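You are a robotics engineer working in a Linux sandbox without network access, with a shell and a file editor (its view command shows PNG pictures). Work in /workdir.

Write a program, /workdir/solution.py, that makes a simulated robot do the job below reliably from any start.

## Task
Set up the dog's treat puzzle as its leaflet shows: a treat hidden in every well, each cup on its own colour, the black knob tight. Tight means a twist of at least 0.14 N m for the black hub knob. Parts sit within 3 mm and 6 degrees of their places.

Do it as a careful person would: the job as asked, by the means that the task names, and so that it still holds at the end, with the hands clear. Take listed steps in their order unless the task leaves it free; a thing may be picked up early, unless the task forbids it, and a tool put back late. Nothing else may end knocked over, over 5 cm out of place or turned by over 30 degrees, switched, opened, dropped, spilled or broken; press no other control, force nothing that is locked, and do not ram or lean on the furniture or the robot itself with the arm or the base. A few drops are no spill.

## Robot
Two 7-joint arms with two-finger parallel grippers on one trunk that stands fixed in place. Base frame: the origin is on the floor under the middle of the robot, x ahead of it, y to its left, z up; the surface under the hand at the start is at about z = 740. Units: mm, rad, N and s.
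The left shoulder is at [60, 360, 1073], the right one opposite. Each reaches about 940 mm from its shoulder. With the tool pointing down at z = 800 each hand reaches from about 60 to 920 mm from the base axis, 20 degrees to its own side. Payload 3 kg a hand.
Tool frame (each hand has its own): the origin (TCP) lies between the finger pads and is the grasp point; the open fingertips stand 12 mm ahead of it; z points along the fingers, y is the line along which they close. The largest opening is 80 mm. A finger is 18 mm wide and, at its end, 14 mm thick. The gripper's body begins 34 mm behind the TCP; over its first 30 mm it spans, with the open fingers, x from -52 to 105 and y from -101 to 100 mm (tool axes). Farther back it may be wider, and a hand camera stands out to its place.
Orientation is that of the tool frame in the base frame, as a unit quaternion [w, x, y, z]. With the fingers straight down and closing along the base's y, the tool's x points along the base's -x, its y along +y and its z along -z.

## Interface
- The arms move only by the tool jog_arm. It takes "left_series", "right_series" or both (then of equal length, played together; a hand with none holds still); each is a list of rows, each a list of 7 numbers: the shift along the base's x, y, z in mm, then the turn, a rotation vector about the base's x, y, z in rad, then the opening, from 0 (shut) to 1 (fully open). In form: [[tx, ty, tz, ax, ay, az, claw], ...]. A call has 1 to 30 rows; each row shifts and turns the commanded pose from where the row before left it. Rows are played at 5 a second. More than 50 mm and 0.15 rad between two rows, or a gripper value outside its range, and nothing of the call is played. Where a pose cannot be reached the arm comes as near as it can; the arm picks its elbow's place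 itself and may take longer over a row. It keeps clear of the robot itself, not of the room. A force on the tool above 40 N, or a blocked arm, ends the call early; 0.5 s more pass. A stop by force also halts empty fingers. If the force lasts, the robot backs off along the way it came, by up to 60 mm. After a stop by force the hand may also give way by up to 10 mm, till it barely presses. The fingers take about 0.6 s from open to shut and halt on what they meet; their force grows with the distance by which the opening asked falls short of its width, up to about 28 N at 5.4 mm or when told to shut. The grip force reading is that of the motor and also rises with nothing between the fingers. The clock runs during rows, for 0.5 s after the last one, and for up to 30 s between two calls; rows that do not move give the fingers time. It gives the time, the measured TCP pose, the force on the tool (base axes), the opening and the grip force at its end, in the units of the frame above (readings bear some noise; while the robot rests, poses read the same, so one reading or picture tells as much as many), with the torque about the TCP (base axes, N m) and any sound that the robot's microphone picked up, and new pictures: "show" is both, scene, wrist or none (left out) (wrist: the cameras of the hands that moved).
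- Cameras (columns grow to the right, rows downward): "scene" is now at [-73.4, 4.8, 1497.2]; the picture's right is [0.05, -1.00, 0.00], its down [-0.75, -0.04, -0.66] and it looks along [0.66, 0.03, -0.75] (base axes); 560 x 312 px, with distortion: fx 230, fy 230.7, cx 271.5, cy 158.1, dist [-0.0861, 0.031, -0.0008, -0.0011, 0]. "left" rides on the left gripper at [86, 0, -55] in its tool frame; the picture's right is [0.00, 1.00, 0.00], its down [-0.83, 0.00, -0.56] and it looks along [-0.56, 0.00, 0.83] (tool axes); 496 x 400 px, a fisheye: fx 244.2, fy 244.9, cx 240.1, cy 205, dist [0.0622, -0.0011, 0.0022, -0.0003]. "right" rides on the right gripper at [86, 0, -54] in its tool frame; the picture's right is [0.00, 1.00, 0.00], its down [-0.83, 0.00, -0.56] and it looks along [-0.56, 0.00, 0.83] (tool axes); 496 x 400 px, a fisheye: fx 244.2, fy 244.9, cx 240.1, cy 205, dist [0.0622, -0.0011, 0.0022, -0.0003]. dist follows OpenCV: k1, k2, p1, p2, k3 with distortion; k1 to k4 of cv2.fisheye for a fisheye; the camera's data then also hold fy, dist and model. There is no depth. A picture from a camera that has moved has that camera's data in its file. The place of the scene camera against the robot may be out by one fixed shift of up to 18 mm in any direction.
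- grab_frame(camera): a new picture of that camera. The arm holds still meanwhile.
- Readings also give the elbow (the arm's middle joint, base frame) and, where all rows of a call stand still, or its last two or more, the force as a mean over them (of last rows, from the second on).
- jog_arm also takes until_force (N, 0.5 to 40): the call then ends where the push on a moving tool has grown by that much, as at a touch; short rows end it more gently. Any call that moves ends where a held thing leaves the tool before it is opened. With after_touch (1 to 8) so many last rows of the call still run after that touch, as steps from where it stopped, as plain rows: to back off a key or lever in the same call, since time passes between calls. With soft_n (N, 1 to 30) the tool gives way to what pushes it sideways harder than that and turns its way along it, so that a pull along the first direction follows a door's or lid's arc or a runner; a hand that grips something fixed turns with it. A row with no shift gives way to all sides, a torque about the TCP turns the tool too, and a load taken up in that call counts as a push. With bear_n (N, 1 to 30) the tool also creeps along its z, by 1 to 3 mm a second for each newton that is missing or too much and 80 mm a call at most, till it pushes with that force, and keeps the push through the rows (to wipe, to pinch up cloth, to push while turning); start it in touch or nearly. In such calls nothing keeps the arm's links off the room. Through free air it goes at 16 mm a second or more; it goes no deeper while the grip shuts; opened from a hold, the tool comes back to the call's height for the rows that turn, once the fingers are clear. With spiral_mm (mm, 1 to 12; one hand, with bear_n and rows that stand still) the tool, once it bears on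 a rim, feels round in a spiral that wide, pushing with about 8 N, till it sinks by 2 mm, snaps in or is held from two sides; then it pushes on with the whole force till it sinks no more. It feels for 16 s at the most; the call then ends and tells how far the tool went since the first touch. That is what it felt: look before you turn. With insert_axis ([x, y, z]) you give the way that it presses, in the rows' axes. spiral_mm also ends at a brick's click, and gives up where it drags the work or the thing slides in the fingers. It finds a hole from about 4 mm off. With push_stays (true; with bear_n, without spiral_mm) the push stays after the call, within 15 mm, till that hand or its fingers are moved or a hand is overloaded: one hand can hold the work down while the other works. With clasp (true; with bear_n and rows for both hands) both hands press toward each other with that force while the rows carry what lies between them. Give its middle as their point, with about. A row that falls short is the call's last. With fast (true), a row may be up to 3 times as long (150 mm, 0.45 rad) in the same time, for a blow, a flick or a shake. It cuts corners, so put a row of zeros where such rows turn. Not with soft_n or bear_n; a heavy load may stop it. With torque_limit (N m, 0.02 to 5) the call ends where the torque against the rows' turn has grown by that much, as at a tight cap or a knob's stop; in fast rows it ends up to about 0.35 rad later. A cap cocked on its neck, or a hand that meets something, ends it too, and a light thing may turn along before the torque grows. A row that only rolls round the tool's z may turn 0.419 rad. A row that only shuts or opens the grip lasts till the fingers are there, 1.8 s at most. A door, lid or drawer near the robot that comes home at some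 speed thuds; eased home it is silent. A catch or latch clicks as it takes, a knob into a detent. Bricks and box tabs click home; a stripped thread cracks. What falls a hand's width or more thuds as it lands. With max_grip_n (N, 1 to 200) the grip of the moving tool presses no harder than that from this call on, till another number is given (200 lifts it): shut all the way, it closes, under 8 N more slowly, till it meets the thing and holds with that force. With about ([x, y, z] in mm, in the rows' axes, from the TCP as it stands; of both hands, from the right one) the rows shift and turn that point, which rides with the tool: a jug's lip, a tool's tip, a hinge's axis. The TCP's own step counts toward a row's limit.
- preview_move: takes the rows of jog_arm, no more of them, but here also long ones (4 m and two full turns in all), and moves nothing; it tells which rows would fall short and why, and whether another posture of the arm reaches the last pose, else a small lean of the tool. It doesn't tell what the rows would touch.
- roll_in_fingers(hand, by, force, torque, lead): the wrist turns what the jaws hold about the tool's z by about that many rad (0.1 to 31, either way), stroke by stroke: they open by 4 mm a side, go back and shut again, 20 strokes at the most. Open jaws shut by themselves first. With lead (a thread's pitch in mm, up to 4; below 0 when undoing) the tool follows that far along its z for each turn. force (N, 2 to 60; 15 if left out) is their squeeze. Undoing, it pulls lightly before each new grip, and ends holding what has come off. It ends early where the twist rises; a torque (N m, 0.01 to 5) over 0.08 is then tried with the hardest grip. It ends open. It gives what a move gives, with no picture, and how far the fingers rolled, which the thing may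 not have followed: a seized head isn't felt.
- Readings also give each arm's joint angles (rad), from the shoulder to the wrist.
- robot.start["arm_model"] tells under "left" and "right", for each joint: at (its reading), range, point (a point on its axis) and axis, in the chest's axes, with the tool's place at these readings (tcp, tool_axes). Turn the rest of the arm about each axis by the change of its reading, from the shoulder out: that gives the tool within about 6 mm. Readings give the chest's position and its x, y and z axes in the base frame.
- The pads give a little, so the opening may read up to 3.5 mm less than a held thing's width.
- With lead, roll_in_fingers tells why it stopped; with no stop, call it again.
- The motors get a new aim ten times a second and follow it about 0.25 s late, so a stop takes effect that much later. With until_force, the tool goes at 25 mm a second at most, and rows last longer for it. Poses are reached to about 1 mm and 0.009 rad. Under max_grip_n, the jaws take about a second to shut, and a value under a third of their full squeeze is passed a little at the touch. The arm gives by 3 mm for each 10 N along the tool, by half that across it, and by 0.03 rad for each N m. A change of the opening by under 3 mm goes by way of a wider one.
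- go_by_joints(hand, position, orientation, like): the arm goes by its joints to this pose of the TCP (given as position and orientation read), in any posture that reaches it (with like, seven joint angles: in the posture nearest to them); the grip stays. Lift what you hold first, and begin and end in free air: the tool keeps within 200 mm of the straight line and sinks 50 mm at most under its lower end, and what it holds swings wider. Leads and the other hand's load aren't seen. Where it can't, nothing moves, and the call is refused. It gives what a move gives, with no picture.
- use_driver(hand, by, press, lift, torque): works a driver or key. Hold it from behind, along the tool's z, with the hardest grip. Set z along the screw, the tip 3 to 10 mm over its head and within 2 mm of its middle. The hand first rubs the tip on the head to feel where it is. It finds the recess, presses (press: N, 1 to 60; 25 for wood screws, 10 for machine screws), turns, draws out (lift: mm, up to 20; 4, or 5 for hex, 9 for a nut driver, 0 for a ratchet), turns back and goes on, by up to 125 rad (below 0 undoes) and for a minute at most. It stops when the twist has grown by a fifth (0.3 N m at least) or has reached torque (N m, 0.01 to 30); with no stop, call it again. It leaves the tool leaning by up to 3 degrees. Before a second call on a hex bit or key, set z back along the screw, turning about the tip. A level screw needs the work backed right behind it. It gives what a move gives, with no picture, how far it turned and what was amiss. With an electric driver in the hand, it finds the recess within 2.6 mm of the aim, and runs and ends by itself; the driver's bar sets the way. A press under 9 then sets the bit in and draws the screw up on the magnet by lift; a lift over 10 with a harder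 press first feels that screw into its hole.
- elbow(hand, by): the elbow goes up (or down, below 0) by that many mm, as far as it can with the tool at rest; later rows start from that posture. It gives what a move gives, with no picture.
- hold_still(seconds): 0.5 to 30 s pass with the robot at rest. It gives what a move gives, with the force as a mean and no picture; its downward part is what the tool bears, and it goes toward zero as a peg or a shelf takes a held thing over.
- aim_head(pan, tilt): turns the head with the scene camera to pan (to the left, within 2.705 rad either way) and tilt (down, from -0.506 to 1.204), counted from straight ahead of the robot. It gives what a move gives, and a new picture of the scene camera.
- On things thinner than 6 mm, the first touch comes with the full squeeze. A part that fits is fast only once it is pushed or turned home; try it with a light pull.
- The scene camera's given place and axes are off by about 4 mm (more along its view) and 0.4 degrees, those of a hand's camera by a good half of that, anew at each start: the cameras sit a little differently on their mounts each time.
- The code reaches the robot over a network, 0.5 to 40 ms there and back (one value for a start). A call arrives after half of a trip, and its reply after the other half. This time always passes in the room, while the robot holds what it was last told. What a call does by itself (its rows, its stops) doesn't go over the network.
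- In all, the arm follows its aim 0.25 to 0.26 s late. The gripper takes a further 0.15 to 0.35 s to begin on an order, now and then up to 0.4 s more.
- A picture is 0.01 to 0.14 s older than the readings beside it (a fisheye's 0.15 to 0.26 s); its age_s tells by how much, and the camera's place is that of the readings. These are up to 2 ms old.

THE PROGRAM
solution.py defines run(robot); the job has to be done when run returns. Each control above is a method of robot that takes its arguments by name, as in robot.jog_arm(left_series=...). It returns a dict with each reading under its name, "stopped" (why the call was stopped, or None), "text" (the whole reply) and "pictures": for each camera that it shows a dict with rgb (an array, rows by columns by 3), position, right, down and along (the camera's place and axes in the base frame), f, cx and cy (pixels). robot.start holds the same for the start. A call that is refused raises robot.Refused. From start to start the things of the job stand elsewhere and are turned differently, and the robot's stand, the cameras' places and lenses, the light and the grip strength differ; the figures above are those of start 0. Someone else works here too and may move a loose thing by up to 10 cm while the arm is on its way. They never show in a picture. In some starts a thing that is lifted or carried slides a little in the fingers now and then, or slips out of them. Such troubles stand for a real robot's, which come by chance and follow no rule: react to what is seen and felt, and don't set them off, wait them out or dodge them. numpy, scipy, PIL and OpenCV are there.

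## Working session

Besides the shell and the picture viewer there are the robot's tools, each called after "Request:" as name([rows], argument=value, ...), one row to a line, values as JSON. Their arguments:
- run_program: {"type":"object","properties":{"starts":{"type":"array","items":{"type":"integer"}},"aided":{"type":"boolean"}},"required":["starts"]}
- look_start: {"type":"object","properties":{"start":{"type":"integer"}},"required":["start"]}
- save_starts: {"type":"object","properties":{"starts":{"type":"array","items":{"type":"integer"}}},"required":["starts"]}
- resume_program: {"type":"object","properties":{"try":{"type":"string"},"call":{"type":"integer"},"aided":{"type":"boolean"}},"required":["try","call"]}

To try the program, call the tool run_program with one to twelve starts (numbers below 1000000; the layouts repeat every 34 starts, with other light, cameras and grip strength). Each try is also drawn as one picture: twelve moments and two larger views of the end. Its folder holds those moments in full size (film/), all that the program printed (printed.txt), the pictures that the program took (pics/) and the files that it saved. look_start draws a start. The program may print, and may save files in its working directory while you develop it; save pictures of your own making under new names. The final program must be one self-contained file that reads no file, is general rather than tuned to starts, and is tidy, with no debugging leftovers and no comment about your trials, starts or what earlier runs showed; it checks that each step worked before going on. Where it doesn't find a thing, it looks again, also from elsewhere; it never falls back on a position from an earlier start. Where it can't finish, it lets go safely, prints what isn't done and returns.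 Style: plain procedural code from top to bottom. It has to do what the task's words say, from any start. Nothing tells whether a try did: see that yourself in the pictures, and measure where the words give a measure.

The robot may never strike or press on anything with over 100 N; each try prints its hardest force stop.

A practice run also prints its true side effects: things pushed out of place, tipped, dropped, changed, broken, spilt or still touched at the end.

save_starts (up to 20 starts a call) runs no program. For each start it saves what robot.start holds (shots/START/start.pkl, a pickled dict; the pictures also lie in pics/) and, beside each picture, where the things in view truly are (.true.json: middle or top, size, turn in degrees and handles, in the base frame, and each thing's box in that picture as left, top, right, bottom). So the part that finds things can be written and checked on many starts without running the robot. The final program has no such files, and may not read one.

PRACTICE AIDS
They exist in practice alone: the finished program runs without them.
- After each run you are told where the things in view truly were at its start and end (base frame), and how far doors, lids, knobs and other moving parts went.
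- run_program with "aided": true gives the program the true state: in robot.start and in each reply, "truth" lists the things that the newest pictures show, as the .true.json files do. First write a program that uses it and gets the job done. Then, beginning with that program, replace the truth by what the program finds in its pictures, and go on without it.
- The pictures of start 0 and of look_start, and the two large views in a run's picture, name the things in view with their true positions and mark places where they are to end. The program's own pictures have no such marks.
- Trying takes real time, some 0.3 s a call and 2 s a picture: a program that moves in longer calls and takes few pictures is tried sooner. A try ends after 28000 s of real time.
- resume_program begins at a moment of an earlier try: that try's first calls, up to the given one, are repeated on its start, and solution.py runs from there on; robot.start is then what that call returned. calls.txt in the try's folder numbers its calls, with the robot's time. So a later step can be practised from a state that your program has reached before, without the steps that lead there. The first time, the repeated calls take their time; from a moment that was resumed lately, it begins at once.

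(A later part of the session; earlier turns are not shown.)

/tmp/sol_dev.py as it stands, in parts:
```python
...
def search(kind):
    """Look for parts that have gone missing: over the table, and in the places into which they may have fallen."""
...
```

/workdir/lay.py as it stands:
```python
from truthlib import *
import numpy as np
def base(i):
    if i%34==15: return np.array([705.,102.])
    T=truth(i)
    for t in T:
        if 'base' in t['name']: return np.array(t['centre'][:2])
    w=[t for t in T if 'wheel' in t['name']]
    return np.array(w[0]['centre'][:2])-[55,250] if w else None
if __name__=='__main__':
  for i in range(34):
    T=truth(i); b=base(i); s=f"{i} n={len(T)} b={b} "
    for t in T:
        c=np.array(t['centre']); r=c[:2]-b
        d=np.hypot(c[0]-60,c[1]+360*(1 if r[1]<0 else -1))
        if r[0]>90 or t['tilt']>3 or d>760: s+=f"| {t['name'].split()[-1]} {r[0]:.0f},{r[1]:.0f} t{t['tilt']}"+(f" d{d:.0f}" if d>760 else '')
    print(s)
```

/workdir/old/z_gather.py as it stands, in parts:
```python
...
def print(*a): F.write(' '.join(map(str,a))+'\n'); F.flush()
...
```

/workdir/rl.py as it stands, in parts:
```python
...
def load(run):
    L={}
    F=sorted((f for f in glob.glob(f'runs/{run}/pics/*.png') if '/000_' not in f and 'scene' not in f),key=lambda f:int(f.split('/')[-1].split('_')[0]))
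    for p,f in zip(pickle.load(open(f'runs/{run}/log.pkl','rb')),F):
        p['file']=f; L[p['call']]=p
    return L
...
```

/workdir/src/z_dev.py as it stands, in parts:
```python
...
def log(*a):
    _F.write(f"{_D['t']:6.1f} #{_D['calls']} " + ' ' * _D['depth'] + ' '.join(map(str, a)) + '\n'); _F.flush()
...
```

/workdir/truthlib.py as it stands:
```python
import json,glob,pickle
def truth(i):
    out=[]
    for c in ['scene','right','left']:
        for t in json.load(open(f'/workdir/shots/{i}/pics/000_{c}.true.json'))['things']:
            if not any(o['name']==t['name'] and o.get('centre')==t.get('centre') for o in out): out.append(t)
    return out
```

```bash
cd /workdir; ls runs | tail -20; ls shots | head -50 | tr '\n' ' '; python3 - <<'E'
import pickle,pprint
s=pickle.load(open('shots/0/start.pkl','rb'))
print(s.keys())
pprint.pprint(s['arm_model'],width=160)
print(s['text'])
E
grep -h -E "leant|blocked" runs/014*/log.txt | cut -c1-420 | head -50
```

```text
011_start83
011_start90
011_start95
011_start96
012_start0
012_start17
012_start20
013_start0
014_start0
014_start1
014_start14
014_start17
014_start19
014_start2
014_start20
014_start21
014_start22
014_start28
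014_start32
014_start9
0 1 10 11 12 13 14 15 16 17 18 19 2 20 21 22 23 24 25 26 27 28 29 3 30 31 32 33 34 35 4 5 6 68 7 8 9 dict_keys(['stopped', 'text', 'time', 'left_position', 'left_orientation', 'left_ft_force', 'left_wrist_torque', 'left_grip_width', 'left_finger_force', 'left_joint angles', 'left_elbow', 'right_position', 'right_orientation', 'right_ft_force', 'right_wrist_torque', 'right_grip_width', 'right_finger_force', 'right_joint angles', 'right_elbow', 'chest position', 'chest axes', 'head pan, tilt', 'pictures', 'arm_model'])
{'left': {'at': [0.04294, -0.14294, -0.02548, 2.28167, -0.00436, 1.00269, 0.01972],
          'axis': [[0.0, 0.0, -1.0],
                   [0.0429, 0.9991, 0.0],
                   [0.1424, -0.0061, -0.9898],
                   [0.0176, 0.9998, -0.0036],
                   [-0.8428, 0.0168, 0.5379],
                   [0.0199, 0.9998, 0.0],
                   [-0.0001, 0.0, 1.0]],
          'point': [[60.0, 360.0, 0.0],
                    [60.0, 360.0, 0.0],
                    [15.0, 361.9, 312.8],
                    [96.7, 360.5, 324.5],
                    [464.7, 353.6, 187.5],
                    [464.7, 353.6, 187.5],
                    [552.7, 351.8, 80.5]],
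          'range': [[-2.86234, 2.86234],
                    [-1.72788, 1.72788],
                    [-2.86234, 2.86234],
                    [0.10472, 3.03687],
                    [-2.86234, 2.86234],
                    [-0.57596, 3.12414],
                    [-3.64774, 2.07694]],
          'slides': [False, False, False, False, False, False, False],
          'tcp': [552.7, 351.8, -19.5],
          'tool_axes': [[-1.0, 0.0002, -0.0001], [0.0002, 1.0, 0.0], [0.0001, 0.0, -1.0]]},
 'right': {'at': [0.318, 0.00192, 0.07173, 2.15339, -0.00017, 0.98646, 0.39008],
           'axis': [[0.0, 0.0, 1.0],
                    [-0.3127, 0.9499, 0.0],
                    [0.0019, 0.0006, 1.0],
                    [-0.3799, 0.925, 0.0001],
                    [0.7714, 0.3169, -0.5518],
                    [-0.38, 0.925, 0.0],
                    [-0.0001, -0.0001, -1.0]],
           'point': [[60.0, -360.0, 0.0],
                     [60.0, -360.0, 0.0],
                     [60.6, -359.8, 316.0],
                     [136.9, -328.5, 315.8],
                     [475.2, -189.5, 172.8],
                     [475.2, -189.5, 172.8],
                     [556.6, -156.0, 65.8]],
           'range': [[-2.86234, 2.86234],
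                     [-1.72788, 1.72788],
                     [-2.86234, 2.86234],
                     [0.10472, 3.03687],
                     [-2.86234, 2.86234],
                     [-0.57596, 3.12414],
                     [-3.64774, 2.07694]],
           'slides': [False, False, False, False, False, False, False],
           'tcp': [556.6, -156.1, -34.2],
           'tool_axes': [[-1.0, 0.0002, 0.0001], [0.0002, 1.0, -0.0001], [-0.0001, -0.0001, -1.0]]}}
time: 0.0
left_position: [552.7, 351.7, 1053.5]
left_orientation: [0.0, 0.0, 1.0, 0.0]
left_ft_force: [-0.6, 0.5, 0.7]
left_wrist_torque: [0.0, 0.01, 0.02]
left_grip_width: 80.0
left_finger_force: 0.1
left_joint angles: [0.044, -0.143, -0.026, 2.281, -0.003, 1.004, 0.019]
left_elbow: [97.0, 363.4, 1397.2]
right_position: [556.7, -156.2, 1038.9]
right_orientation: [0.0, 0.0, 1.0, 0.0]
right_ft_force: [-0.7, 0.6, -0.4]
right_wrist_torque: [-0.01, -0.01, 0.02]
right_grip_width: 79.9
right_finger_force: 0.0
right_joint angles: [0.318, 0.002, 0.072, 2.154, 0.0, 0.986, 0.389]
right_elbow: [136.6, -328.5, 1392.9]
chest position: [-0.1, -0.0, 1072.9]
chest axes: [[1.0, -0.0002, 0.0], [0.0002, 1.0, 0.0], [0.0, 0.0, 1.0]]
head pan, tilt: [0.052, 0.853]
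  67.5 #55  > jog_arm {} [ 55.3 193.8 138.8] F [-0.1, 0.9, -0.2] T [0.01, 0.0, -0.01] w 60.2 | STOP the left forearm leant on something, up to 20 N / stops so far: 1 / stopped in row 9 (left hand): the arm was blocked (forearm on something outside); the commanded pose is now the measured one
  69.5 #58  > jog_arm {} [103.3 274.8 151.4] F [0.8, 0.1, 0.1] T [0.0, 0.02, -0.03] w 60.2 | STOP the left forearm leant on something, up to 29 N / stops so far: 2 / stopped in row 6 (left hand): the arm was blocked (forearm on something outside); the commanded pose is now the measured one
 474.1 #308    > jog_arm {} [-83.9 297.2  74.4] F [0.0, -0.6, -0.4] T [0.02, 0.0, 0.06] w 59.7 | STOP the left forearm leant on something, up to 16 N / stops so far: 3 / stopped in row 14 (left hand): the arm was blocked; the commanded pose is now the measured one
 481.7 #314    > jog_arm {} [-68.3 293.9  51.7] F [-0.6, -0.7, -0.5] T [-0.05, -0.04, 0.02] w 35.6 | STOP the left forearm leant on something, up to 24 N / stops so far: 4 / stopped in row 6 (left hand): the arm was blocked (forearm on something outside); the commanded pose is now the measured one
 491.7 #322    > jog_arm {} [-41.5 250.8  62.1] F [-0.1, -1.1, -0.3] T [-0.01, 0.0, 0.01] w 36.0 | STOP the left forearm leant on something, up to 12 N / stops so far: 5 / stopped in row 11 (left hand): the arm was blocked (forearm on something outside); the commanded pose is now the measured one
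 492.8 #324    > jog_arm {} [-44.9 251.   61.7] F [-0.1, -1.0, -0.2] T [0.01, -0.01, 0.01] w 59.9 | STOP the left forearm leant on something, up to 27 N / stops so far: 6 / stopped in row 2 (left hand): the arm was blocked; the commanded pose is now the measured one
 494.8 #327    > jog_arm {} [-37.6 248.1  68. ] F [-0.1, 0.2, -0.9] T [-0.02, 0.01, -0.02] w 59.9 | STOP the left forearm leant on something, up to 48 N / hardest press of base, trunk or arm so far: 48 N / stops so far: 7 / stopped in row 2 (left hand): the arm was blocked (forearm on something outside); the commanded pose is now the measured one
 499.1 #330    > jog_arm {} [-44.5 258.1  63.9] F [0.6, 0.2, 0.3] T [0.01, 0.0, 0.01] w 40.9 | STOP the left forearm leant on something, up to 26 N / hardest press of base, trunk or arm so far: 48 N / stops so far: 8 / stopped in row 3 (left hand): the arm was blocked (forearm on something outside); the commanded pose is now the measured one
 500.1 #332    > jog_arm {} [-45.6 259.3  64. ] F [0.8, 0.2, -0.7] T [-0.03, 0.01, -0.04] w 60.1 | STOP the left forearm leant on something, up to 20 N / hardest press of base, trunk or arm so far: 48 N / stops so far: 9 / stopped in row 2 (left hand): the arm was blocked (forearm on something outside); the commanded pose is now the measured one
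 811.2 #515    > jog_arm {} [102.6 293.   66.4] F [-0.5, 0.3, -0.1] T [0.01, 0.01, 0.0] w 60.0 | STOP the left forearm leant on something, up to 15 N / hardest press of base, trunk or arm so far: 48 N / stops so far: 10 / stopped in row 5 (left hand): the arm was blocked; the commanded pose is now the measured one
 814.4 #518    > jog_arm {} [ 91.5 281.1  62.2] F [-0.9, 0.4, -0.8] T [0.0, 0.0, -0.03] w 44.9 | STOP the left forearm leant on something, up to 38 N / hardest press of base, trunk or arm so far: 48 N / stops so far: 11 / stopped in row 3 (left hand): the arm was blocked (forearm on something outside); the commanded pose is now the measured one
 815.5 #520    > jog_arm {} [ 89.  280.4  61.3] F [-0.7, -0.1, -0.6] T [0.02, -0.01, -0.02] w 59.9 | STOP the left forearm leant on something, up to 25 N / hardest press of base, trunk or arm so far: 48 N / stops so far: 12 / stopped in row 2 (left hand): the arm was blocked; the commanded pose is now the measured one
 822.4 #526    > jog_arm {} [ 47.1 224.8  58.8] F [0.2, 0.5, 0.6] T [-0.01, 0.0, 0.01] w 45.2 | STOP the left forearm leant on something, up to 11 N / hardest press of base, trunk or arm so far: 48 N / stops so far: 13 / stopped in row 10 (left hand): the arm was blocked (forearm on something outside); the commanded pose is now the measured one
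 824.5 #528    > jog_arm {} [ 48.  225.8  59.4] F [-0.1, -0.3, 0.5] T [0.01, 0.02, 0.01] w 60.2 | STOP the left forearm leant on something, up to 27 N / hardest press of base, trunk or arm so far: 48 N / stops so far: 14 / stopped in row 3 (left hand): the arm was blocked (forearm on something outside); the commanded pose is now the measured one
  68.0 #58  > jog_arm {} [ 95.1 328.  134.1] F [-0.6, -0.5, 0.6] T [0.02, 0.0, 0.02] w 60.0 | STOP the left forearm leant on something, up to 48 N / stops so far: 1 / stopped in row 4 (left hand): the arm was blocked; the commanded pose is now the measured one
 499.8 #313    > jog_arm {} [-93.  215.7  80.2] F [0.5, -0.3, 0.0] T [-0.01, 0.01, -0.01] w 19.6 | STOP the left forearm leant on something, up to 21 N / stops so far: 2 / stopped in row 12 (left hand): the arm was blocked (forearm on something outside); the commanded pose is now the measured one
 505.9 #314     > jog_arm {} [-93.2 210.7  72.3] F [-0.5, -0.2, 0.4] T [0.03, 0.01, -0.03] w 19.6 | STOP the left forearm leant on something, up to 61 N / stops so far: 3 / stopped in row 6 (left hand): the arm was blocked (forearm on something outside); the commanded pose is now the measured one
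 510.3 #315  > jog_arm {'until_force': 3} [-94.6 208.3  19.1] F [0.5, -0.9, -0.9] T [-0.03, 0.0, 0.0] w 19.6 | STOP the left forearm leant on something, up to 33 N / stops so far: 4 / stopped in row 20 (left hand): the arm was blocked (forearm on something outside); the commanded pose is now the measured one
 514.9 #318   > jog_arm {} [-115.1  203.6   61.2] F [-1.0, 0.5, 0.3] T [0.0, -0.02, 0.0] w 31.9 | STOP the left forearm leant on something, up to 97 N / hardest press of base, trunk or arm so far: 96 N / stops so far: 5 / stopped in row 1 (left hand): the arm was blocked (forearm on something outside); the commanded pose is now the measured one
  67.4 #55  > jog_arm {} [ 61.5 205.8 139.5] F [0.4, 0.0, -0.2] T [-0.03, 0.01, -0.01] w 60.2 | STOP the left forearm leant on something, up to 28 N / stops so far: 1 / stopped in row 9 (left hand): the arm was blocked (forearm on something outside); the commanded pose is now the measured one
  25.7 #24  > jog_arm {} [144.2 236.8 115.2] F [0.1, 0.0, -1.0] T [0.03, 0.01, 0.0] w 60.0 | STOP the left forearm leant on something, up to 66 N / stops so far: 1 / stopped in row 3 (left hand): the arm was blocked; the commanded pose is now the measured one
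  67.8 #55  > jog_arm {} [ 88.3 263.9 145.1] F [-1.0, -0.1, -0.7] T [0.01, 0.01, 0.0] w 59.8 | STOP the left forearm leant on something, up to 28 N / stops so far: 1 / stopped in row 11 (left hand): the arm was blocked (forearm on something outside); the commanded pose is now the measured one
  69.6 #58  > jog_arm {} [ 83.  276.5 139.2] F [0.1, 0.8, 0.5] T [-0.02, -0.01, -0.02] w 59.8 | STOP the left forearm leant on something, up to 22 N / stops so far: 2 / stopped in row 5 (left hand): the arm was blocked; the commanded pose is now the measured one
```

View /workdir/start0/pics/000_scene.png

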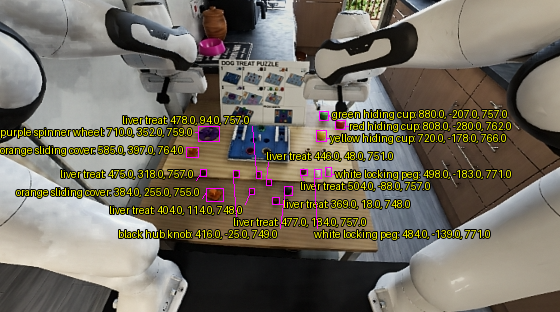

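```bash
cd /workdir; for r in 1 14 17 22 32; do echo == $r; grep -m1 touch_deck runs/014_start$r/log.txt; grep fit_mount runs/014_start$r/log.txt | tail -1 | cut -c1-80; grep -h -E "FAILED left" runs/014_start$r/log.txt | cut -c1-220 | head -12; done; ls runs/014_start1; ls runs/014_start1/film; head -30 runs/014_start1/calls.txt | cut -c1-200
```

```text
== 1
  88.7 #71 touch_deck -> 775.7
  88.7 #71 fit_mount -> [654.9   1.4 775.7] yaw -0.02 mount [-0.2  1.1  2.2] [-0
  67.5 #55 travel -> FAILED left ([117.7 332.1 152.4] l0 y177.9) ([ 55.3 193.8 138.8] l8 y167.1) [-0.4, 0.627, 0.712, 1.815, -0.501, 0.757, -2.824]
  69.5 #58 travel -> FAILED left ([121.  312.1 152.4] l0 y-159.6) ([103.3 274.8 151.4] l2 y-169.0) [-0.361, 0.696, 0.593, 1.573, -0.428, 0.969, -2.594]
 481.7 #314   travel -> FAILED left ([-70.2 295.   41.9] l0 y-0.2) ([-68.3 293.9  51.7] l0 y-0.6) [-0.353, 0.419, 0.445, 2.276, -0.365, 0.513, 0.37]
 491.7 #322   travel -> FAILED left ([-70.  295.   41.9] l0 y179.8) ([-41.5 250.8  62.1] l0 y-50.3) [-0.436, 0.515, 0.614, 2.149, -0.51, 0.621, -0.339]
 492.8 #324   travel -> FAILED left ([-77.1 304.1  72.2] l0 y-51.9) ([-44.9 251.   61.7] l0 y-50.8) [-0.442, 0.51, 0.616, 2.161, -0.51, 0.614, -0.347]
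 494.8 #327   travel -> FAILED left ([  2.8 262.4  71.5] l0 y-96.9) ([-37.6 248.1  68. ] l1 y-58.2) [-0.403, 0.499, 0.588, 2.14, -0.48, 0.623, -0.49]
 499.1 #330   travel -> FAILED left ([-69.9 295.4  41.9] l0 y-89.8) ([-44.5 258.1  63.9] l1 y-65.3) [-0.443, 0.496, 0.606, 2.169, -0.503, 0.607, -0.614]
 500.1 #332   travel -> FAILED left ([-77.  304.5  72.2] l0 y-51.9) ([-45.6 259.3  64. ] l1 y-65.0) [-0.443, 0.492, 0.604, 2.173, -0.503, 0.606, -0.611]
 811.2 #515   travel -> FAILED left ([115.1 302.7  66.5] l0 y-32.0) ([102.6 293.   66.4] l0 y-27.9) [-0.297, 0.815, 0.476, 1.557, -0.438, 0.88, -0.154]
 814.4 #518   travel -> FAILED left ([ 54.5 250.   31. ] l0 y-75.1) ([ 91.5 281.1  62.2] l0 y-38.2) [-0.309, 0.803, 0.503, 1.604, -0.473, 0.86, -0.288]
 815.5 #520   travel -> FAILED left ([ 44.8 256.1  67.2] l0 y-32.0) ([ 89.  280.4  61.3] l0 y-37.8) [-0.309, 0.798, 0.501, 1.616, -0.473, 0.852, -0.278]
 822.4 #526   travel -> FAILED left ([ 55. 250.  31.] l0 y-104.9) ([ 47.1 224.8  58.8] l0 y-81.1) [-0.367, 0.768, 0.641, 1.763, -0.607, 0.817, -0.845]
== 14
  86.5 #71 touch_deck -> 775.8
  86.5 #71 fit_mount -> [705.3  51.  775.8] yaw 0.10 mount [ 0.4 -0.7  3.5] [-0.
  68.0 #58 travel -> FAILED left ([ 19.  326.2  78.5] l40 y-178.5) ([ 95.1 328.  134.1] l9 y-178.3) [-0.529, 0.812, 0.651, 1.501, -0.607, 0.862, -2.813]
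 499.8 #313   travel -> FAILED left ([-94.4 243.8  63.3] l30 y-45.0) ([-93.  215.7  80.2] l37 y-125.7) [-0.686, 0.545, 0.705, 2.189, -2.269, 0.143, -0.119]
 505.9 #314    travel -> FAILED left ([-91.8 205.3  63.3] l30 y-75.0) ([-93.2 210.7  72.3] l30 y-107.2) [-0.62, 0.553, 0.564, 2.285, -1.306, -0.061, -0.738]
 514.9 #318  travel -> FAILED left ([-405.3  279.   244.2] l0 y0.0) ([-115.1  203.6   61.2] l29 y-108.4) [-0.555, 0.548, 0.499, 2.244, -1.71, -0.079, -0.335]
== 17
  88.3 #71 touch_deck -> 776.0
  88.3 #71 fit_mount -> [654.6   1.8 776. ] yaw -0.03 mount [-0.3  1.5 -4.7] [0.
  67.4 #55 travel -> FAILED left ([117.4 332.3 152.5] l0 y177.9) ([ 61.5 205.8 139.5] l7 y168.4) [-0.433, 0.654, 0.742, 1.785, -0.539, 0.801, -2.8]
 438.8 #304  travel -> FAILED left ([-48.7  94.8  72.9] l0 y0.0) ([-51.4 135.3  73.6] l0 y0.1) [0.257, 0.449, 0.133, 2.079, -0.101, 0.623, 0.459]
== 22
  85.1 #71 touch_deck -> 775.9
  85.1 #71 fit_mount -> [653.9 -48.6 775.9] yaw -0.04 mount [1.  1.5 0.2] [-0.  
  25.7 #24 travel -> FAILED left ([ 63.3 321.4 125.6] l20 y-163.3) ([144.2 236.8 115.2] l2 y177.3) [-0.147, 0.935, 0.564, 1.246, -0.517, 1.059, -2.723]
== 32
  88.6 #71 touch_deck -> 775.9
  88.6 #71 fit_mount -> [705.3   1.9 775.9] yaw 0.01 mount [ 1.2 -0.2  2.1] [ 0.
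  67.8 #55 travel -> FAILED left ([118.  331.9 152.5] l0 y178.0) ([ 88.3 263.9 145.1] l4 y173.2) [-0.349, 0.841, 0.656, 1.388, -0.536, 1.031, -2.868]
  69.6 #58 travel -> FAILED left ([ 66.7 332.  112.5] l0 y-92.0) ([ 83.  276.5 139.2] l3 y-168.3) [-0.335, 0.813, 0.6, 1.419, -0.485, 1.012, -2.583]
calls.txt
film
film.png
log.pkl
log.txt
pics
printed.txt
solution.py
00_0s.png
01_43s.png
02_69s.png
03_145s.png
04_210s.png
05_309s.png
06_385s.png
07_532s.png
08_751s.png
09_1025s.png
10_1137s.png
11_1367s.png
1 0.1 s preview_move
2 3.6 s jog_arm
3 6.7 s jog_arm
4 6.8 s grab_frame
5 6.9 s preview_move
6 9.8 s jog_arm
7 9.8 s grab_frame
8 9.9 s preview_move
9 13.4 s jog_arm
10 13.4 s grab_frame
11 13.5 s preview_move
12 16.4 s jog_arm
13 16.4 s grab_frame
14 16.5 s preview_move
15 19.4 s jog_arm
16 19.4 s grab_frame
17 19.5 s preview_move
18 22.4 s jog_arm
19 22.4 s grab_frame
20 24.1 s preview_move
21 27.6 s jog_arm
22 27.6 s grab_frame
23 27.9 s preview_move
24 30.8 s jog_arm
25 30.8 s grab_frame
26 30.9 s preview_move
27 35.6 s jog_arm
28 35.6 s grab_frame
29 35.7 s preview_move
30 38.0 s jog_arm
```

```bash
cd /workdir; cat > fk.py <<'E'
import numpy as np, pickle, cv2, re, glob
np.set_printoptions(precision=2,suppress=True,linewidth=200)
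M=pickle.load(open('shots/0/start.pkl','rb'))['arm_model']
def fk(hand,q):
    m=M[hand]; R=np.eye(3); t=np.array([0,0,1072.9]); P=[];A=[]
    for k in range(7):
        p=np.array(m['point'][k]); a=np.array(m['axis'][k]); a=a/np.linalg.norm(a)
        P.append(R@p+t); A.append(R@a)
        Q=cv2.Rodrigues(a*(q[k]-m['at'][k]))[0]
        t=t+R@(p-Q@p); R=R@Q
    return np.array(P),np.array(A),R@np.array(m['tcp'])+t,R@np.array(m['tool_axes']).T
if __name__=='__main__':
  for r in (1,14,17,22,32):
    L=open(f'runs/014_start{r}/log.txt').read().split('\n')
    b=[l for l in L if 'fit_mount' in l][-1]; b=np.array(re.search(r'\[(.*?)\]',b).group(1).split(),float)
    for i,l in enumerate(L):
        if 'FAILED left' in l and 'leant' in L[i-1]:
            q=eval(l[l.rindex('['):]); P,A,t,R=fk('left',q)
            print(r,b[:2],l.split()[1],re.search(r'up to (\d+)',L[i-1]).group(1),'elbow',P[3].round(),'p3',P[2].round(),'wrist',P[4].round(),'tcp',(t).round(), 'ax4',A[3])
E
python3 fk.py
```

```text
1 [654.9   1.4] #55 20 elbow [ 298.  402. 1292.] p3 [ 231.  432. 1329.] wrist [ 613.  257. 1107.] tcp [711. 196. 914.] ax4 [ 0.19  0.9  -0.38]
1 [654.9   1.4] #58 29 elbow [ 315.  407. 1272.] p3 [ 250.  432. 1315.] wrist [ 668.  311. 1130.] tcp [758. 276. 926.] ax4 [ 0.11  0.93 -0.36]
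1 [654.9   1.4] #314 24 elbow [ 257.  395. 1331.] p3 [ 181.  404. 1362.] wrist [ 505.  327. 1034.] tcp [586. 295. 827.] ax4 [ 0.06  0.98 -0.18]
1 [654.9   1.4] #322 12 elbow [ 274.  407. 1315.] p3 [ 201.  426. 1348.] wrist [ 537.  297. 1045.] tcp [613. 252. 838.] ax4 [ 0.11  0.95 -0.28]
1 [654.9   1.4] #324 27 elbow [ 273.  408. 1316.] p3 [ 199.  426. 1349.] wrist [ 534.  298. 1044.] tcp [610. 253. 837.] ax4 [ 0.11  0.95 -0.28]
1 [654.9   1.4] #327 48 elbow [ 273.  401. 1317.] p3 [ 199.  419. 1350.] wrist [ 539.  293. 1050.] tcp [617. 249. 844.] ax4 [ 0.12  0.96 -0.27]
1 [654.9   1.4] #330 26 elbow [ 270.  408. 1319.] p3 [ 196.  424. 1351.] wrist [ 533.  303. 1046.] tcp [610. 259. 839.] ax4 [ 0.1   0.96 -0.27]
1 [654.9   1.4] #332 20 elbow [ 269.  407. 1319.] p3 [ 195.  424. 1351.] wrist [ 532.  304. 1046.] tcp [609. 261. 840.] ax4 [ 0.1   0.96 -0.27]
1 [654.9   1.4] #515 15 elbow [ 339.  406. 1236.] p3 [ 280.  427. 1290.] wrist [ 675.  325. 1049.] tcp [757. 295. 842.] ax4 [ 0.04  0.94 -0.33]
1 [654.9   1.4] #518 38 elbow [ 337.  406. 1240.] p3 [ 277.  429. 1292.] wrist [ 665.  316. 1045.] tcp [746. 283. 838.] ax4 [ 0.05  0.94 -0.35]
1 [654.9   1.4] #520 25 elbow [ 336.  406. 1242.] p3 [ 276.  429. 1294.] wrist [ 663.  316. 1044.] tcp [744. 283. 837.] ax4 [ 0.05  0.94 -0.34]
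1 [654.9   1.4] #526 11 elbow [ 327.  410. 1254.] p3 [ 265.  439. 1300.] wrist [ 628.  274. 1041.] tcp [702. 226. 834.] ax4 [ 0.11  0.9  -0.42]
1 [654.9   1.4] #528 27 elbow [ 327.  410. 1254.] p3 [ 265.  439. 1300.] wrist [ 629.  274. 1042.] tcp [703. 227. 835.] ax4 [ 0.11  0.9  -0.42]
14 [705.3  51. ] #58 48 elbow [ 322.  455. 1243.] p3 [ 258.  476. 1290.] wrist [ 684.  402. 1100.] tcp [800. 377. 909.] ax4 [-0.04  0.9  -0.44]
14 [705.3  51. ] #313 21 elbow [ 262.  456. 1311.] p3 [ 187.  464. 1343.] wrist [ 530.  373. 1035.] tcp [612. 267. 855.] ax4 [-0.05  0.94 -0.34]
14 [705.3  51. ] #314 61 elbow [ 269.  455. 1305.] p3 [ 195.  456. 1342.] wrist [496. 391. 991.] tcp [612. 262. 848.] ax4 [-0.12  0.95 -0.28]
14 [705.3  51. ] #318 97 elbow [ 273.  446. 1305.] p3 [ 200.  447. 1343.] wrist [509. 394. 995.] tcp [591. 256. 837.] ax4 [-0.12  0.96 -0.25]
17 [654.6   1.8] #55 28 elbow [ 302.  410. 1287.] p3 [ 235.  441. 1324.] wrist [ 621.  266. 1110.] tcp [716. 207. 914.] ax4 [ 0.18  0.89 -0.41]
22 [653.9 -48.6] #24 66 elbow [ 359.  360. 1204.] p3 [ 312.  397. 1261.] wrist [ 713.  230. 1094.] tcp [800. 189. 891.] ax4 [ 0.19  0.88 -0.43]
32 [705.3   1.9] #55 28 elbow [ 339.  408. 1235.] p3 [ 281.  441. 1284.] wrist [ 701.  304. 1121.] tcp [794. 266. 920.] ax4 [ 0.11  0.88 -0.45]
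32 [705.3   1.9] #58 22 elbow [ 336.  407. 1241.] p3 [ 277.  435. 1290.] wrist [ 697.  313. 1116.] tcp [788. 278. 914.] ax4 [ 0.1   0.91 -0.41]
```

View /workdir/runs/014_start1/film/02_69s.png

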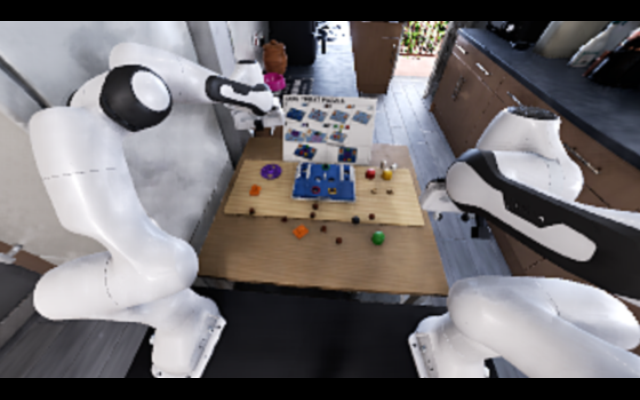

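```bash
cd /workdir; python3 lay.py | head -40; python3 - <<'E'
import pickle
from fk import *
for n in (22,7,23,25,33,1,0):
    s=pickle.load(open(f'shots/{n}/start.pkl','rb'))
    print(n,s['left_position'],s['left_joint angles'],s['left_elbow'],s['right_position'],s['right_elbow'], fk('left',s['left_joint angles'])[2])
E
```

```text
0 n=16 b=[655. 102.] | treat -209,-54 t90| cup 153,-382 t15| cup 225,-309 t0 d834
1 n=16 b=[655.   2.] | treat -208,145 t90| peg 128,-268 t0| peg 127,-325 t87
2 n=16 b=[705.  52.] | peg 123,-415 t0 d768| knob 140,-259 t36 d800
3 n=16 b=[755.  52.] | treat -205,44 t34| cup 65,-205 t0 d788| cup 65,-355 t0 d762| peg 130,-340 t0 d828
4 n=16 b=[655.   2.] | treat -213,65 t90| cup 242,-395 t0 d838| peg 218,-278 t0 d817
5 n=16 b=[655.  52.] | treat -209,-166 t90| treat -209,-289 t53| cup 149,-365 t17| knob 128,-285 t0
6 n=16 b=[755.   2.] | cup 65,-205 t0 d776| cup 65,-280 t0 d764| peg 123,-333 t0 d819
7 n=16 b=[655. -48.] | treat -206,-100 t32| cup 197,-336 t0 d792| cover 150,286 t13
8 n=16 b=[705.  52.] | treat -205,71 t34| cup 145,-288 t20 d800| cup 151,-381 t16 d797
9 n=16 b=[755. 152.] | treat -208,-108 t90| cup 148,-334 t18 d862| cup 65,-355 t0 d776| cover -218,126 t10| cover -210,197 t13
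10 n=16 b=[655. 152.] | treat -211,72 t90| treat -213,-96 t90| cup 232,-277 t0 d860| cup 231,-381 t0 d836
11 n=16 b=[705.   2.] | treat -208,154 t90| cup -208,-239 t17| cup 149,-354 t17 d794| cup 145,-250 t20 d798| peg 141,-419 t0 d788
12 n=16 b=[705.   2.] | cup 195,-308 t0 d842| cover -202,265 t22
13 n=16 b=[705.   2.] | cup 151,-364 t15 d796| cup 153,-290 t14 d801| cover -219,85 t10
14 n=16 b=[705.  52.] | treat 151,260 t90 d797| cup 145,-372 t20 d791| cover -217,169 t11| cover -202,270 t17| peg 166,-262 t87 d825| knob -205,-122 t26
15 n=16 b=[705. 102.] | cup 216,-310 t0 d874| cup 149,-266 t17 d818| wheel -203,111 t9| knob -205,-213 t25
16 n=16 b=[655.  52.] | cup 150,-319 t16
17 n=16 b=[655.   2.] | cup 152,-271 t15| cup 133,-335 t0
18 n=16 b=[655.  52.] | cup 150,-337 t16| cover -212,261 t12| peg 138,-418 t0
19 n=16 b=[755.  52.] | treat -216,67 t90| treat -215,-104 t90| cup 150,-360 t16 d847| cup 65,-355 t0 d762
20 n=16 b=[655.  52.] | cup 150,-344 t17| cover -206,152 t14
21 n=16 b=[755. 102.] | treat -209,-119 t51| cup 65,-280 t0 d781| cup 129,-345 t0 d832
22 n=16 b=[655. -48.] | treat -212,45 t90| cup 163,-298 t0| peg -238,-38 t87
23 n=16 b=[655. -48.] | cup 237,-302 t0 d832
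24 n=16 b=[655.   2.] | treat -209,-97 t90| cup 224,-296 t0 d822| cover -212,207 t12| peg 161,-281 t0 d760
25 n=16 b=[705. -48.] | cup 191,-267 t0 d837| cover -203,262 t16
26 n=16 b=[705. 152.] | cup 130,-362 t0 d789| peg 142,-299 t0 d815
27 n=16 b=[705. 102.] | treat -207,40 t90| cup 152,-332 t15 d808| peg 172,-258 t0 d842
28 n=16 b=[755. 102.] | cup 65,-205 t0 d802| cup 151,-299 t16 d862| cup 65,-355 t0 d767| cover -220,252 t11| knob -205,-154 t25
29 n=16 b=[705. 152.] | cup 65,-205 t0 d774| cover -210,109 t12
30 n=16 b=[705.   2.] | cup 154,-373 t14 d799| peg 165,-289 t0 d813
31 n=16 b=[655.  52.] | cover 190,268 t0 d786| peg 149,-306 t0
32 n=16 b=[705.   2.] | treat -208,247 t90| treat -205,65 t34| treat -205,-39 t34| peg 222,-367 t0 d867
33 n=16 b=[705. -48.] | cover -219,176 t10| peg 248,-259 t0 d895| cover -211,258 t13| peg 133,-366 t0 d780
22 [479.9, 72.3, 1043.6] [0.51, -0.086, 0.089, 2.243, 0.009, 0.983, 0.593] [104.4, 328.1, 1395.7] [434.8, -304.6, 998.5] [4.6, -355.1, 1393.3] [ 479.92   72.51 1044.06]
7 [479.9, 70.3, 997.6] [0.443, -0.021, 0.161, 2.295, 0.003, 0.866, 0.6] [123.3, 316.1, 1391.0] [569.5, -395.1, 1087.0] [100.8, -357.3, 1396.3] [480.12  70.13 998.15]
23 [538.5, 173.5, 1069.7] [0.286, -0.098, 0.082, 2.189, 0.009, 1.052, 0.365] [106.8, 337.4, 1394.7] [489.1, -243.4, 1096.8] [32.6, -349.6, 1398.5] [ 538.41  174.53 1068.85]
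25 [611.3, 198.5, 1072.1] [0.199, 0.079, 0.087, 1.967, -0.007, 1.094, 0.29] [162.6, 332.4, 1381.3] [481.2, -326.5, 999.3] [51.9, -353.8, 1397.8] [ 611.7   199.02 1072.35]
33 [505.1, 160.3, 1041.0] [0.325, -0.143, 0.096, 2.316, 0.016, 0.969, 0.408] [92.5, 340.0, 1398.4] [486.1, -316.3, 1029.1] [43.6, -357.3, 1400.1] [ 504.73  159.8  1040.52]
1 [567.4, 205.7, 1093.7] [0.169, -0.07, 0.124, 2.091, 0.009, 1.121, 0.288] [118.1, 339.7, 1391.6] [526.2, -242.6, 1078.0] [73.1, -348.3, 1396.7] [ 566.8   205.74 1093.73]
0 [552.7, 351.7, 1053.5] [0.044, -0.143, -0.026, 2.281, -0.003, 1.004, 0.019] [97.0, 363.4, 1397.2] [556.7, -156.2, 1038.9] [136.6, -328.5, 1392.9] [ 552.65  351.36 1053.62]
```

```bash
cd /workdir; cat > solution.py <<'E'
import numpy as np, pickle
from scipy.spatial.transform import Rotation as Rot
def run(robot):
    L=[]; st={'r':robot.start}
    def note(tag,r,rows=None):
        st['r']=r
        L.append(dict(tag=tag,rows=rows,**{k:v for k,v in r.items() if k not in('pictures','arm_model')}))
        extra=' / '.join(l for l in r['text'].split('\n') if not l.startswith(('time','left_','right_','chest','head')))
        print(tag,r['time'],r['left_position'],r['left_joint angles'],r['left_elbow'],extra[:200])
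    def jog(tag,row,n=1,rest=0):
        rows=[row+[1]]*n+[[0]*6+[1]]*rest
        note(tag,robot.jog_arm(left_series=rows),rows)
    note('start',robot.start)
    p=np.array(robot.start['left_position']); d=(np.array([650,350,950])-p)/8
    jog('go',[*map(float,d),0,0,0],8)
    for k in range(10): jog('yaw+',[0,0,0,0,0,0.14],2)
    jog('rest',[0]*6,10)
    for k in range(10): jog('yaw-',[0,0,0,0,0,-0.14],2)
    jog('rest',[0]*6,10)
    for k in range(10): jog('yaw-',[0,0,0,0,0,-0.14],2)
    jog('rest',[0]*6,10)
    jog('yaw+ long',[0,0,0,0,0,0.14],20)
    note('elbow+',robot.elbow(hand='left',by=100))
    jog('rest',[0]*6,10)
    note('elbow-',robot.elbow(hand='left',by=-20))
    jog('rest',[0]*6,10)
    note('elbow+',robot.elbow(hand='left',by=100))
    r=st['r']; q=list(r['left_joint angles']); q[0]+=0.5; q[2]-=0.6; q[4]+=0.3
    note('joints',robot.go_by_joints(hand='left',position=r['left_position'],orientation=r['left_orientation'],like=q))
    jog('rest',[0]*6,10)
    for k in range(4): jog('x-',[-40,0,0,0,0,0],1)
    for k in range(4): jog('x+',[40,0,0,0,0,0],1)
    for k in range(4): jog('y-',[0,-40,0,0,0,0],2)
    for k in range(4): jog('y+',[0,40,0,0,0,0],2)
    for k in range(5): jog('yaw+',[0,0,0,0,0,0.14],3)
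    for k in range(10): jog('yaw-',[0,0,0,0,0,-0.14],3)
    for k in range(5): jog('yaw+',[0,0,0,0,0,0.14],3)
    for k in range(4): jog('roll+',[0,0,0,0.14,0,0],1)
    for k in range(8): jog('roll-',[0,0,0,-0.14,0,0],1)
    for k in range(4): jog('roll+',[0,0,0,0.14,0,0],1)
    print(robot.preview_move(left_series=[[100,0,0,0,0,0,1]]))
    pickle.dump(L,open('exp.pkl','wb'))
E
```

```text
(no output)
```

Request:
run_program(starts=[9], aided=true)

```text
start 9: the program ran to its end; ended at 104 s after 95 calls; force stops 0; side effects: none; picture: runs/015_start9/film.png
truly, at the start (base frame, mm): liver treat middle [595.0, 101.0, 757.0], turned 61.0 degrees; liver treat middle [461.0, 140.0, 748.0], turned 90.0 degrees; liver treat middle [576.0, 171.0, 757.0], turned 92.0 degrees; liver treat middle [545.0, -7.0, 748.0], turned 41.0 degrees; liver treat middle [508.0, 146.0, 748.0], turned -5.0 degrees; liver treat middle [547.0, 44.0, 751.0], turned -90.0 degrees; liver treat middle [614.0, -27.0, 757.0], turned -58.0 degrees; red hiding cup middle [903.0, -182.0, 763.0], turned 73.0 degrees; yellow hiding cup middle [592.0, -167.0, 766.0], turned -92.0 degrees; green hiding cup middle [820.0, -203.0, 766.0], turned -90.0 degrees; orange sliding cover middle [537.0, 278.0, 760.0], turned -52.0 degrees; white locking peg middle [579.0, -115.0, 771.0], turned -105.0 degrees; orange sliding cover middle [545.0, 349.0, 761.0], turned -80.0 degrees; white locking peg middle [725.0, -133.0, 771.0], turned -90.0 degrees; purple spinner wheel middle [810.0, 402.0, 759.0], turned -90.0 degrees; black hub knob middle [545.0, -65.0, 749.0], turned 119.0 degrees
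truly, at the end (base frame, mm): liver treat middle [595.0, 101.0, 757.0], turned 61.0 degrees; liver treat middle [461.0, 140.0, 748.0], turned 90.0 degrees; liver treat middle [576.0, 171.0, 757.0], turned 92.0 degrees; liver treat middle [545.0, -7.0, 748.0], turned 41.0 degrees; liver treat middle [508.0, 146.0, 748.0], turned -5.0 degrees; liver treat middle [547.0, 44.0, 751.0], turned -90.0 degrees; liver treat middle [614.0, -27.0, 757.0], turned -58.0 degrees; red hiding cup middle [903.0, -182.0, 763.0], turned 73.0 degrees; yellow hiding cup middle [592.0, -167.0, 766.0], turned -92.0 degrees; green hiding cup middle [820.0, -203.0, 766.0], turned -90.0 degrees; orange sliding cover middle [537.0, 278.0, 760.0], turned -52.0 degrees; white locking peg middle [579.0, -115.0, 771.0], turned -105.0 degrees; orange sliding cover middle [545.0, 349.0, 761.0], turned -80.0 degrees; white locking peg middle [725.0, -133.0, 771.0], turned -90.0 degrees; purple spinner wheel middle [810.0, 402.0, 759.0], turned -90.0 degrees; black hub knob middle [545.0, -65.0, 749.0], turned 119.0 degrees
281.8, 1344.7] left joints allow a turn about the tool's z of: [3.665, -2.618]
{'stopped': None, 'text': 'every row is in reach', 'every row is in reach': '', 'truth': [{'name': 'liver treat', 'centre': [595.0, 101.0, 757.0], 'size': [22.0, 22.0, 16.0], 'yaw': 61.0, 'tilt': 0, 'foot_top_z': [749.0, 764.0]}, {'name': 'liver treat', 'centre': [461.0, 140.0, 748.0], 'size': [22.0, 22.0, 16.0], 'yaw': 90.0, 'tilt': 0, 'foot_top_z': [740.0, 755.0]}, {'name': 'liver treat', 'centre': [576.0, 171.0, 757.0], 'size': [22.0, 22.0, 16.0], 'yaw': 92.0, 'tilt': 0, 'foot_top_z': [749.0, 764.0]}, {'name': 'liver treat', 'centre': [545.0, -7.0, 748.0], 'size': [22.0, 22.0, 16.0], 'yaw': 41.0, 'tilt':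 0, 'foot_top_z': [740.0, 755.0]}, {'name': 'liver treat', 'centre': [508.0, 146.0, 748.0], 'size': [22.0, 22.0, 16.0], 'yaw': -5.0, 'tilt': 0, 'foot_top_z': [740.0, 755.0]}, {'name': 'liver treat', 'centre': [547.0, 44.0, 751.0], 'size': [22.0, 22.0, 16.0], 'yaw': -90.0, 'tilt': 90, 'foot_top_z': [736.0, 766.0]}, {'name': 'liver treat', 'centre': [614.0, -27.0, 757.0], 'size': [22.0, 22.0, 16.0], 'yaw': -58.0, 'tilt': 0, 'foot_top_z': [749.0, 764.0]}, {'name': 'red hiding cup', 'centre': [903.0, -182.0, 763.0], 'size': [44.0, 44.0, 34.0], 'yaw': 73.0, 'tilt': 18, 'foot_top_z': [738.0, 787.0]}, {'name': 'yellow hiding cup', 'centre': [592.0, -167.0, 766.0], 'size': [44.0, 44.0, 34.0], 'yaw': -92.0, 'tilt': 0, 'foot_top_z': [749.0, 783.0]}, {'name': 'green hiding cup', 'centre': [820.0, -203.0, 766.0], 'size': [44.0, 44.0, 34.0], 'yaw': -90.0, 'tilt': 0, 'foot_top_z': [749.0, 783.0]}, {'name': 'orange sliding cover', 'centre': [537.0, 278.0, 760.0], 'size': [42.0, 50.0, 30.0], 'yaw': -52.0, 'tilt': 10, 'foot_top_z': [740.0, 781.0]}, {'name': 'white locking peg', 'centre': [579.0, -115.0, 771.0], 'size': [23.0, 23.0, 44.0], 'yaw': -105.0, 'tilt': 0, 'foot_top_z': [749.0, 793.0]}, {'name': 'orange sliding cover', 'centre': [545.0, 349.0, 761.0], 'size': [42.0, 50.0, 30.0], 'yaw': -80.0, 'tilt': 13, 'foot_top_z': [740.0, 782.0]}, {'name': 'white locking peg', 'centre': [725.0, -133.0, 771.0], 'size': [23.0, 23.0, 44.0], 'yaw': -90.0, 'tilt': 0, 'foot_top_z': [749.0, 793.0]}, {'name': 'purple spinner wheel', 'centre': [810.0, 402.0, 759.0], 'size': [98.0, 95.0, 20.0], 'yaw': -90.0, 'tilt': 0, 'foot_top_z': [749.0, 769.0]}, {'name': 'black hub knob', 'centre': [545.0, -65.0, 749.0], 'size': [30.0, 30.0, 17.0], 'yaw': 119.0, 'tilt': 0, 'foot_top_z': [740.0, 757.0]}], 'pictures':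 {}}
```

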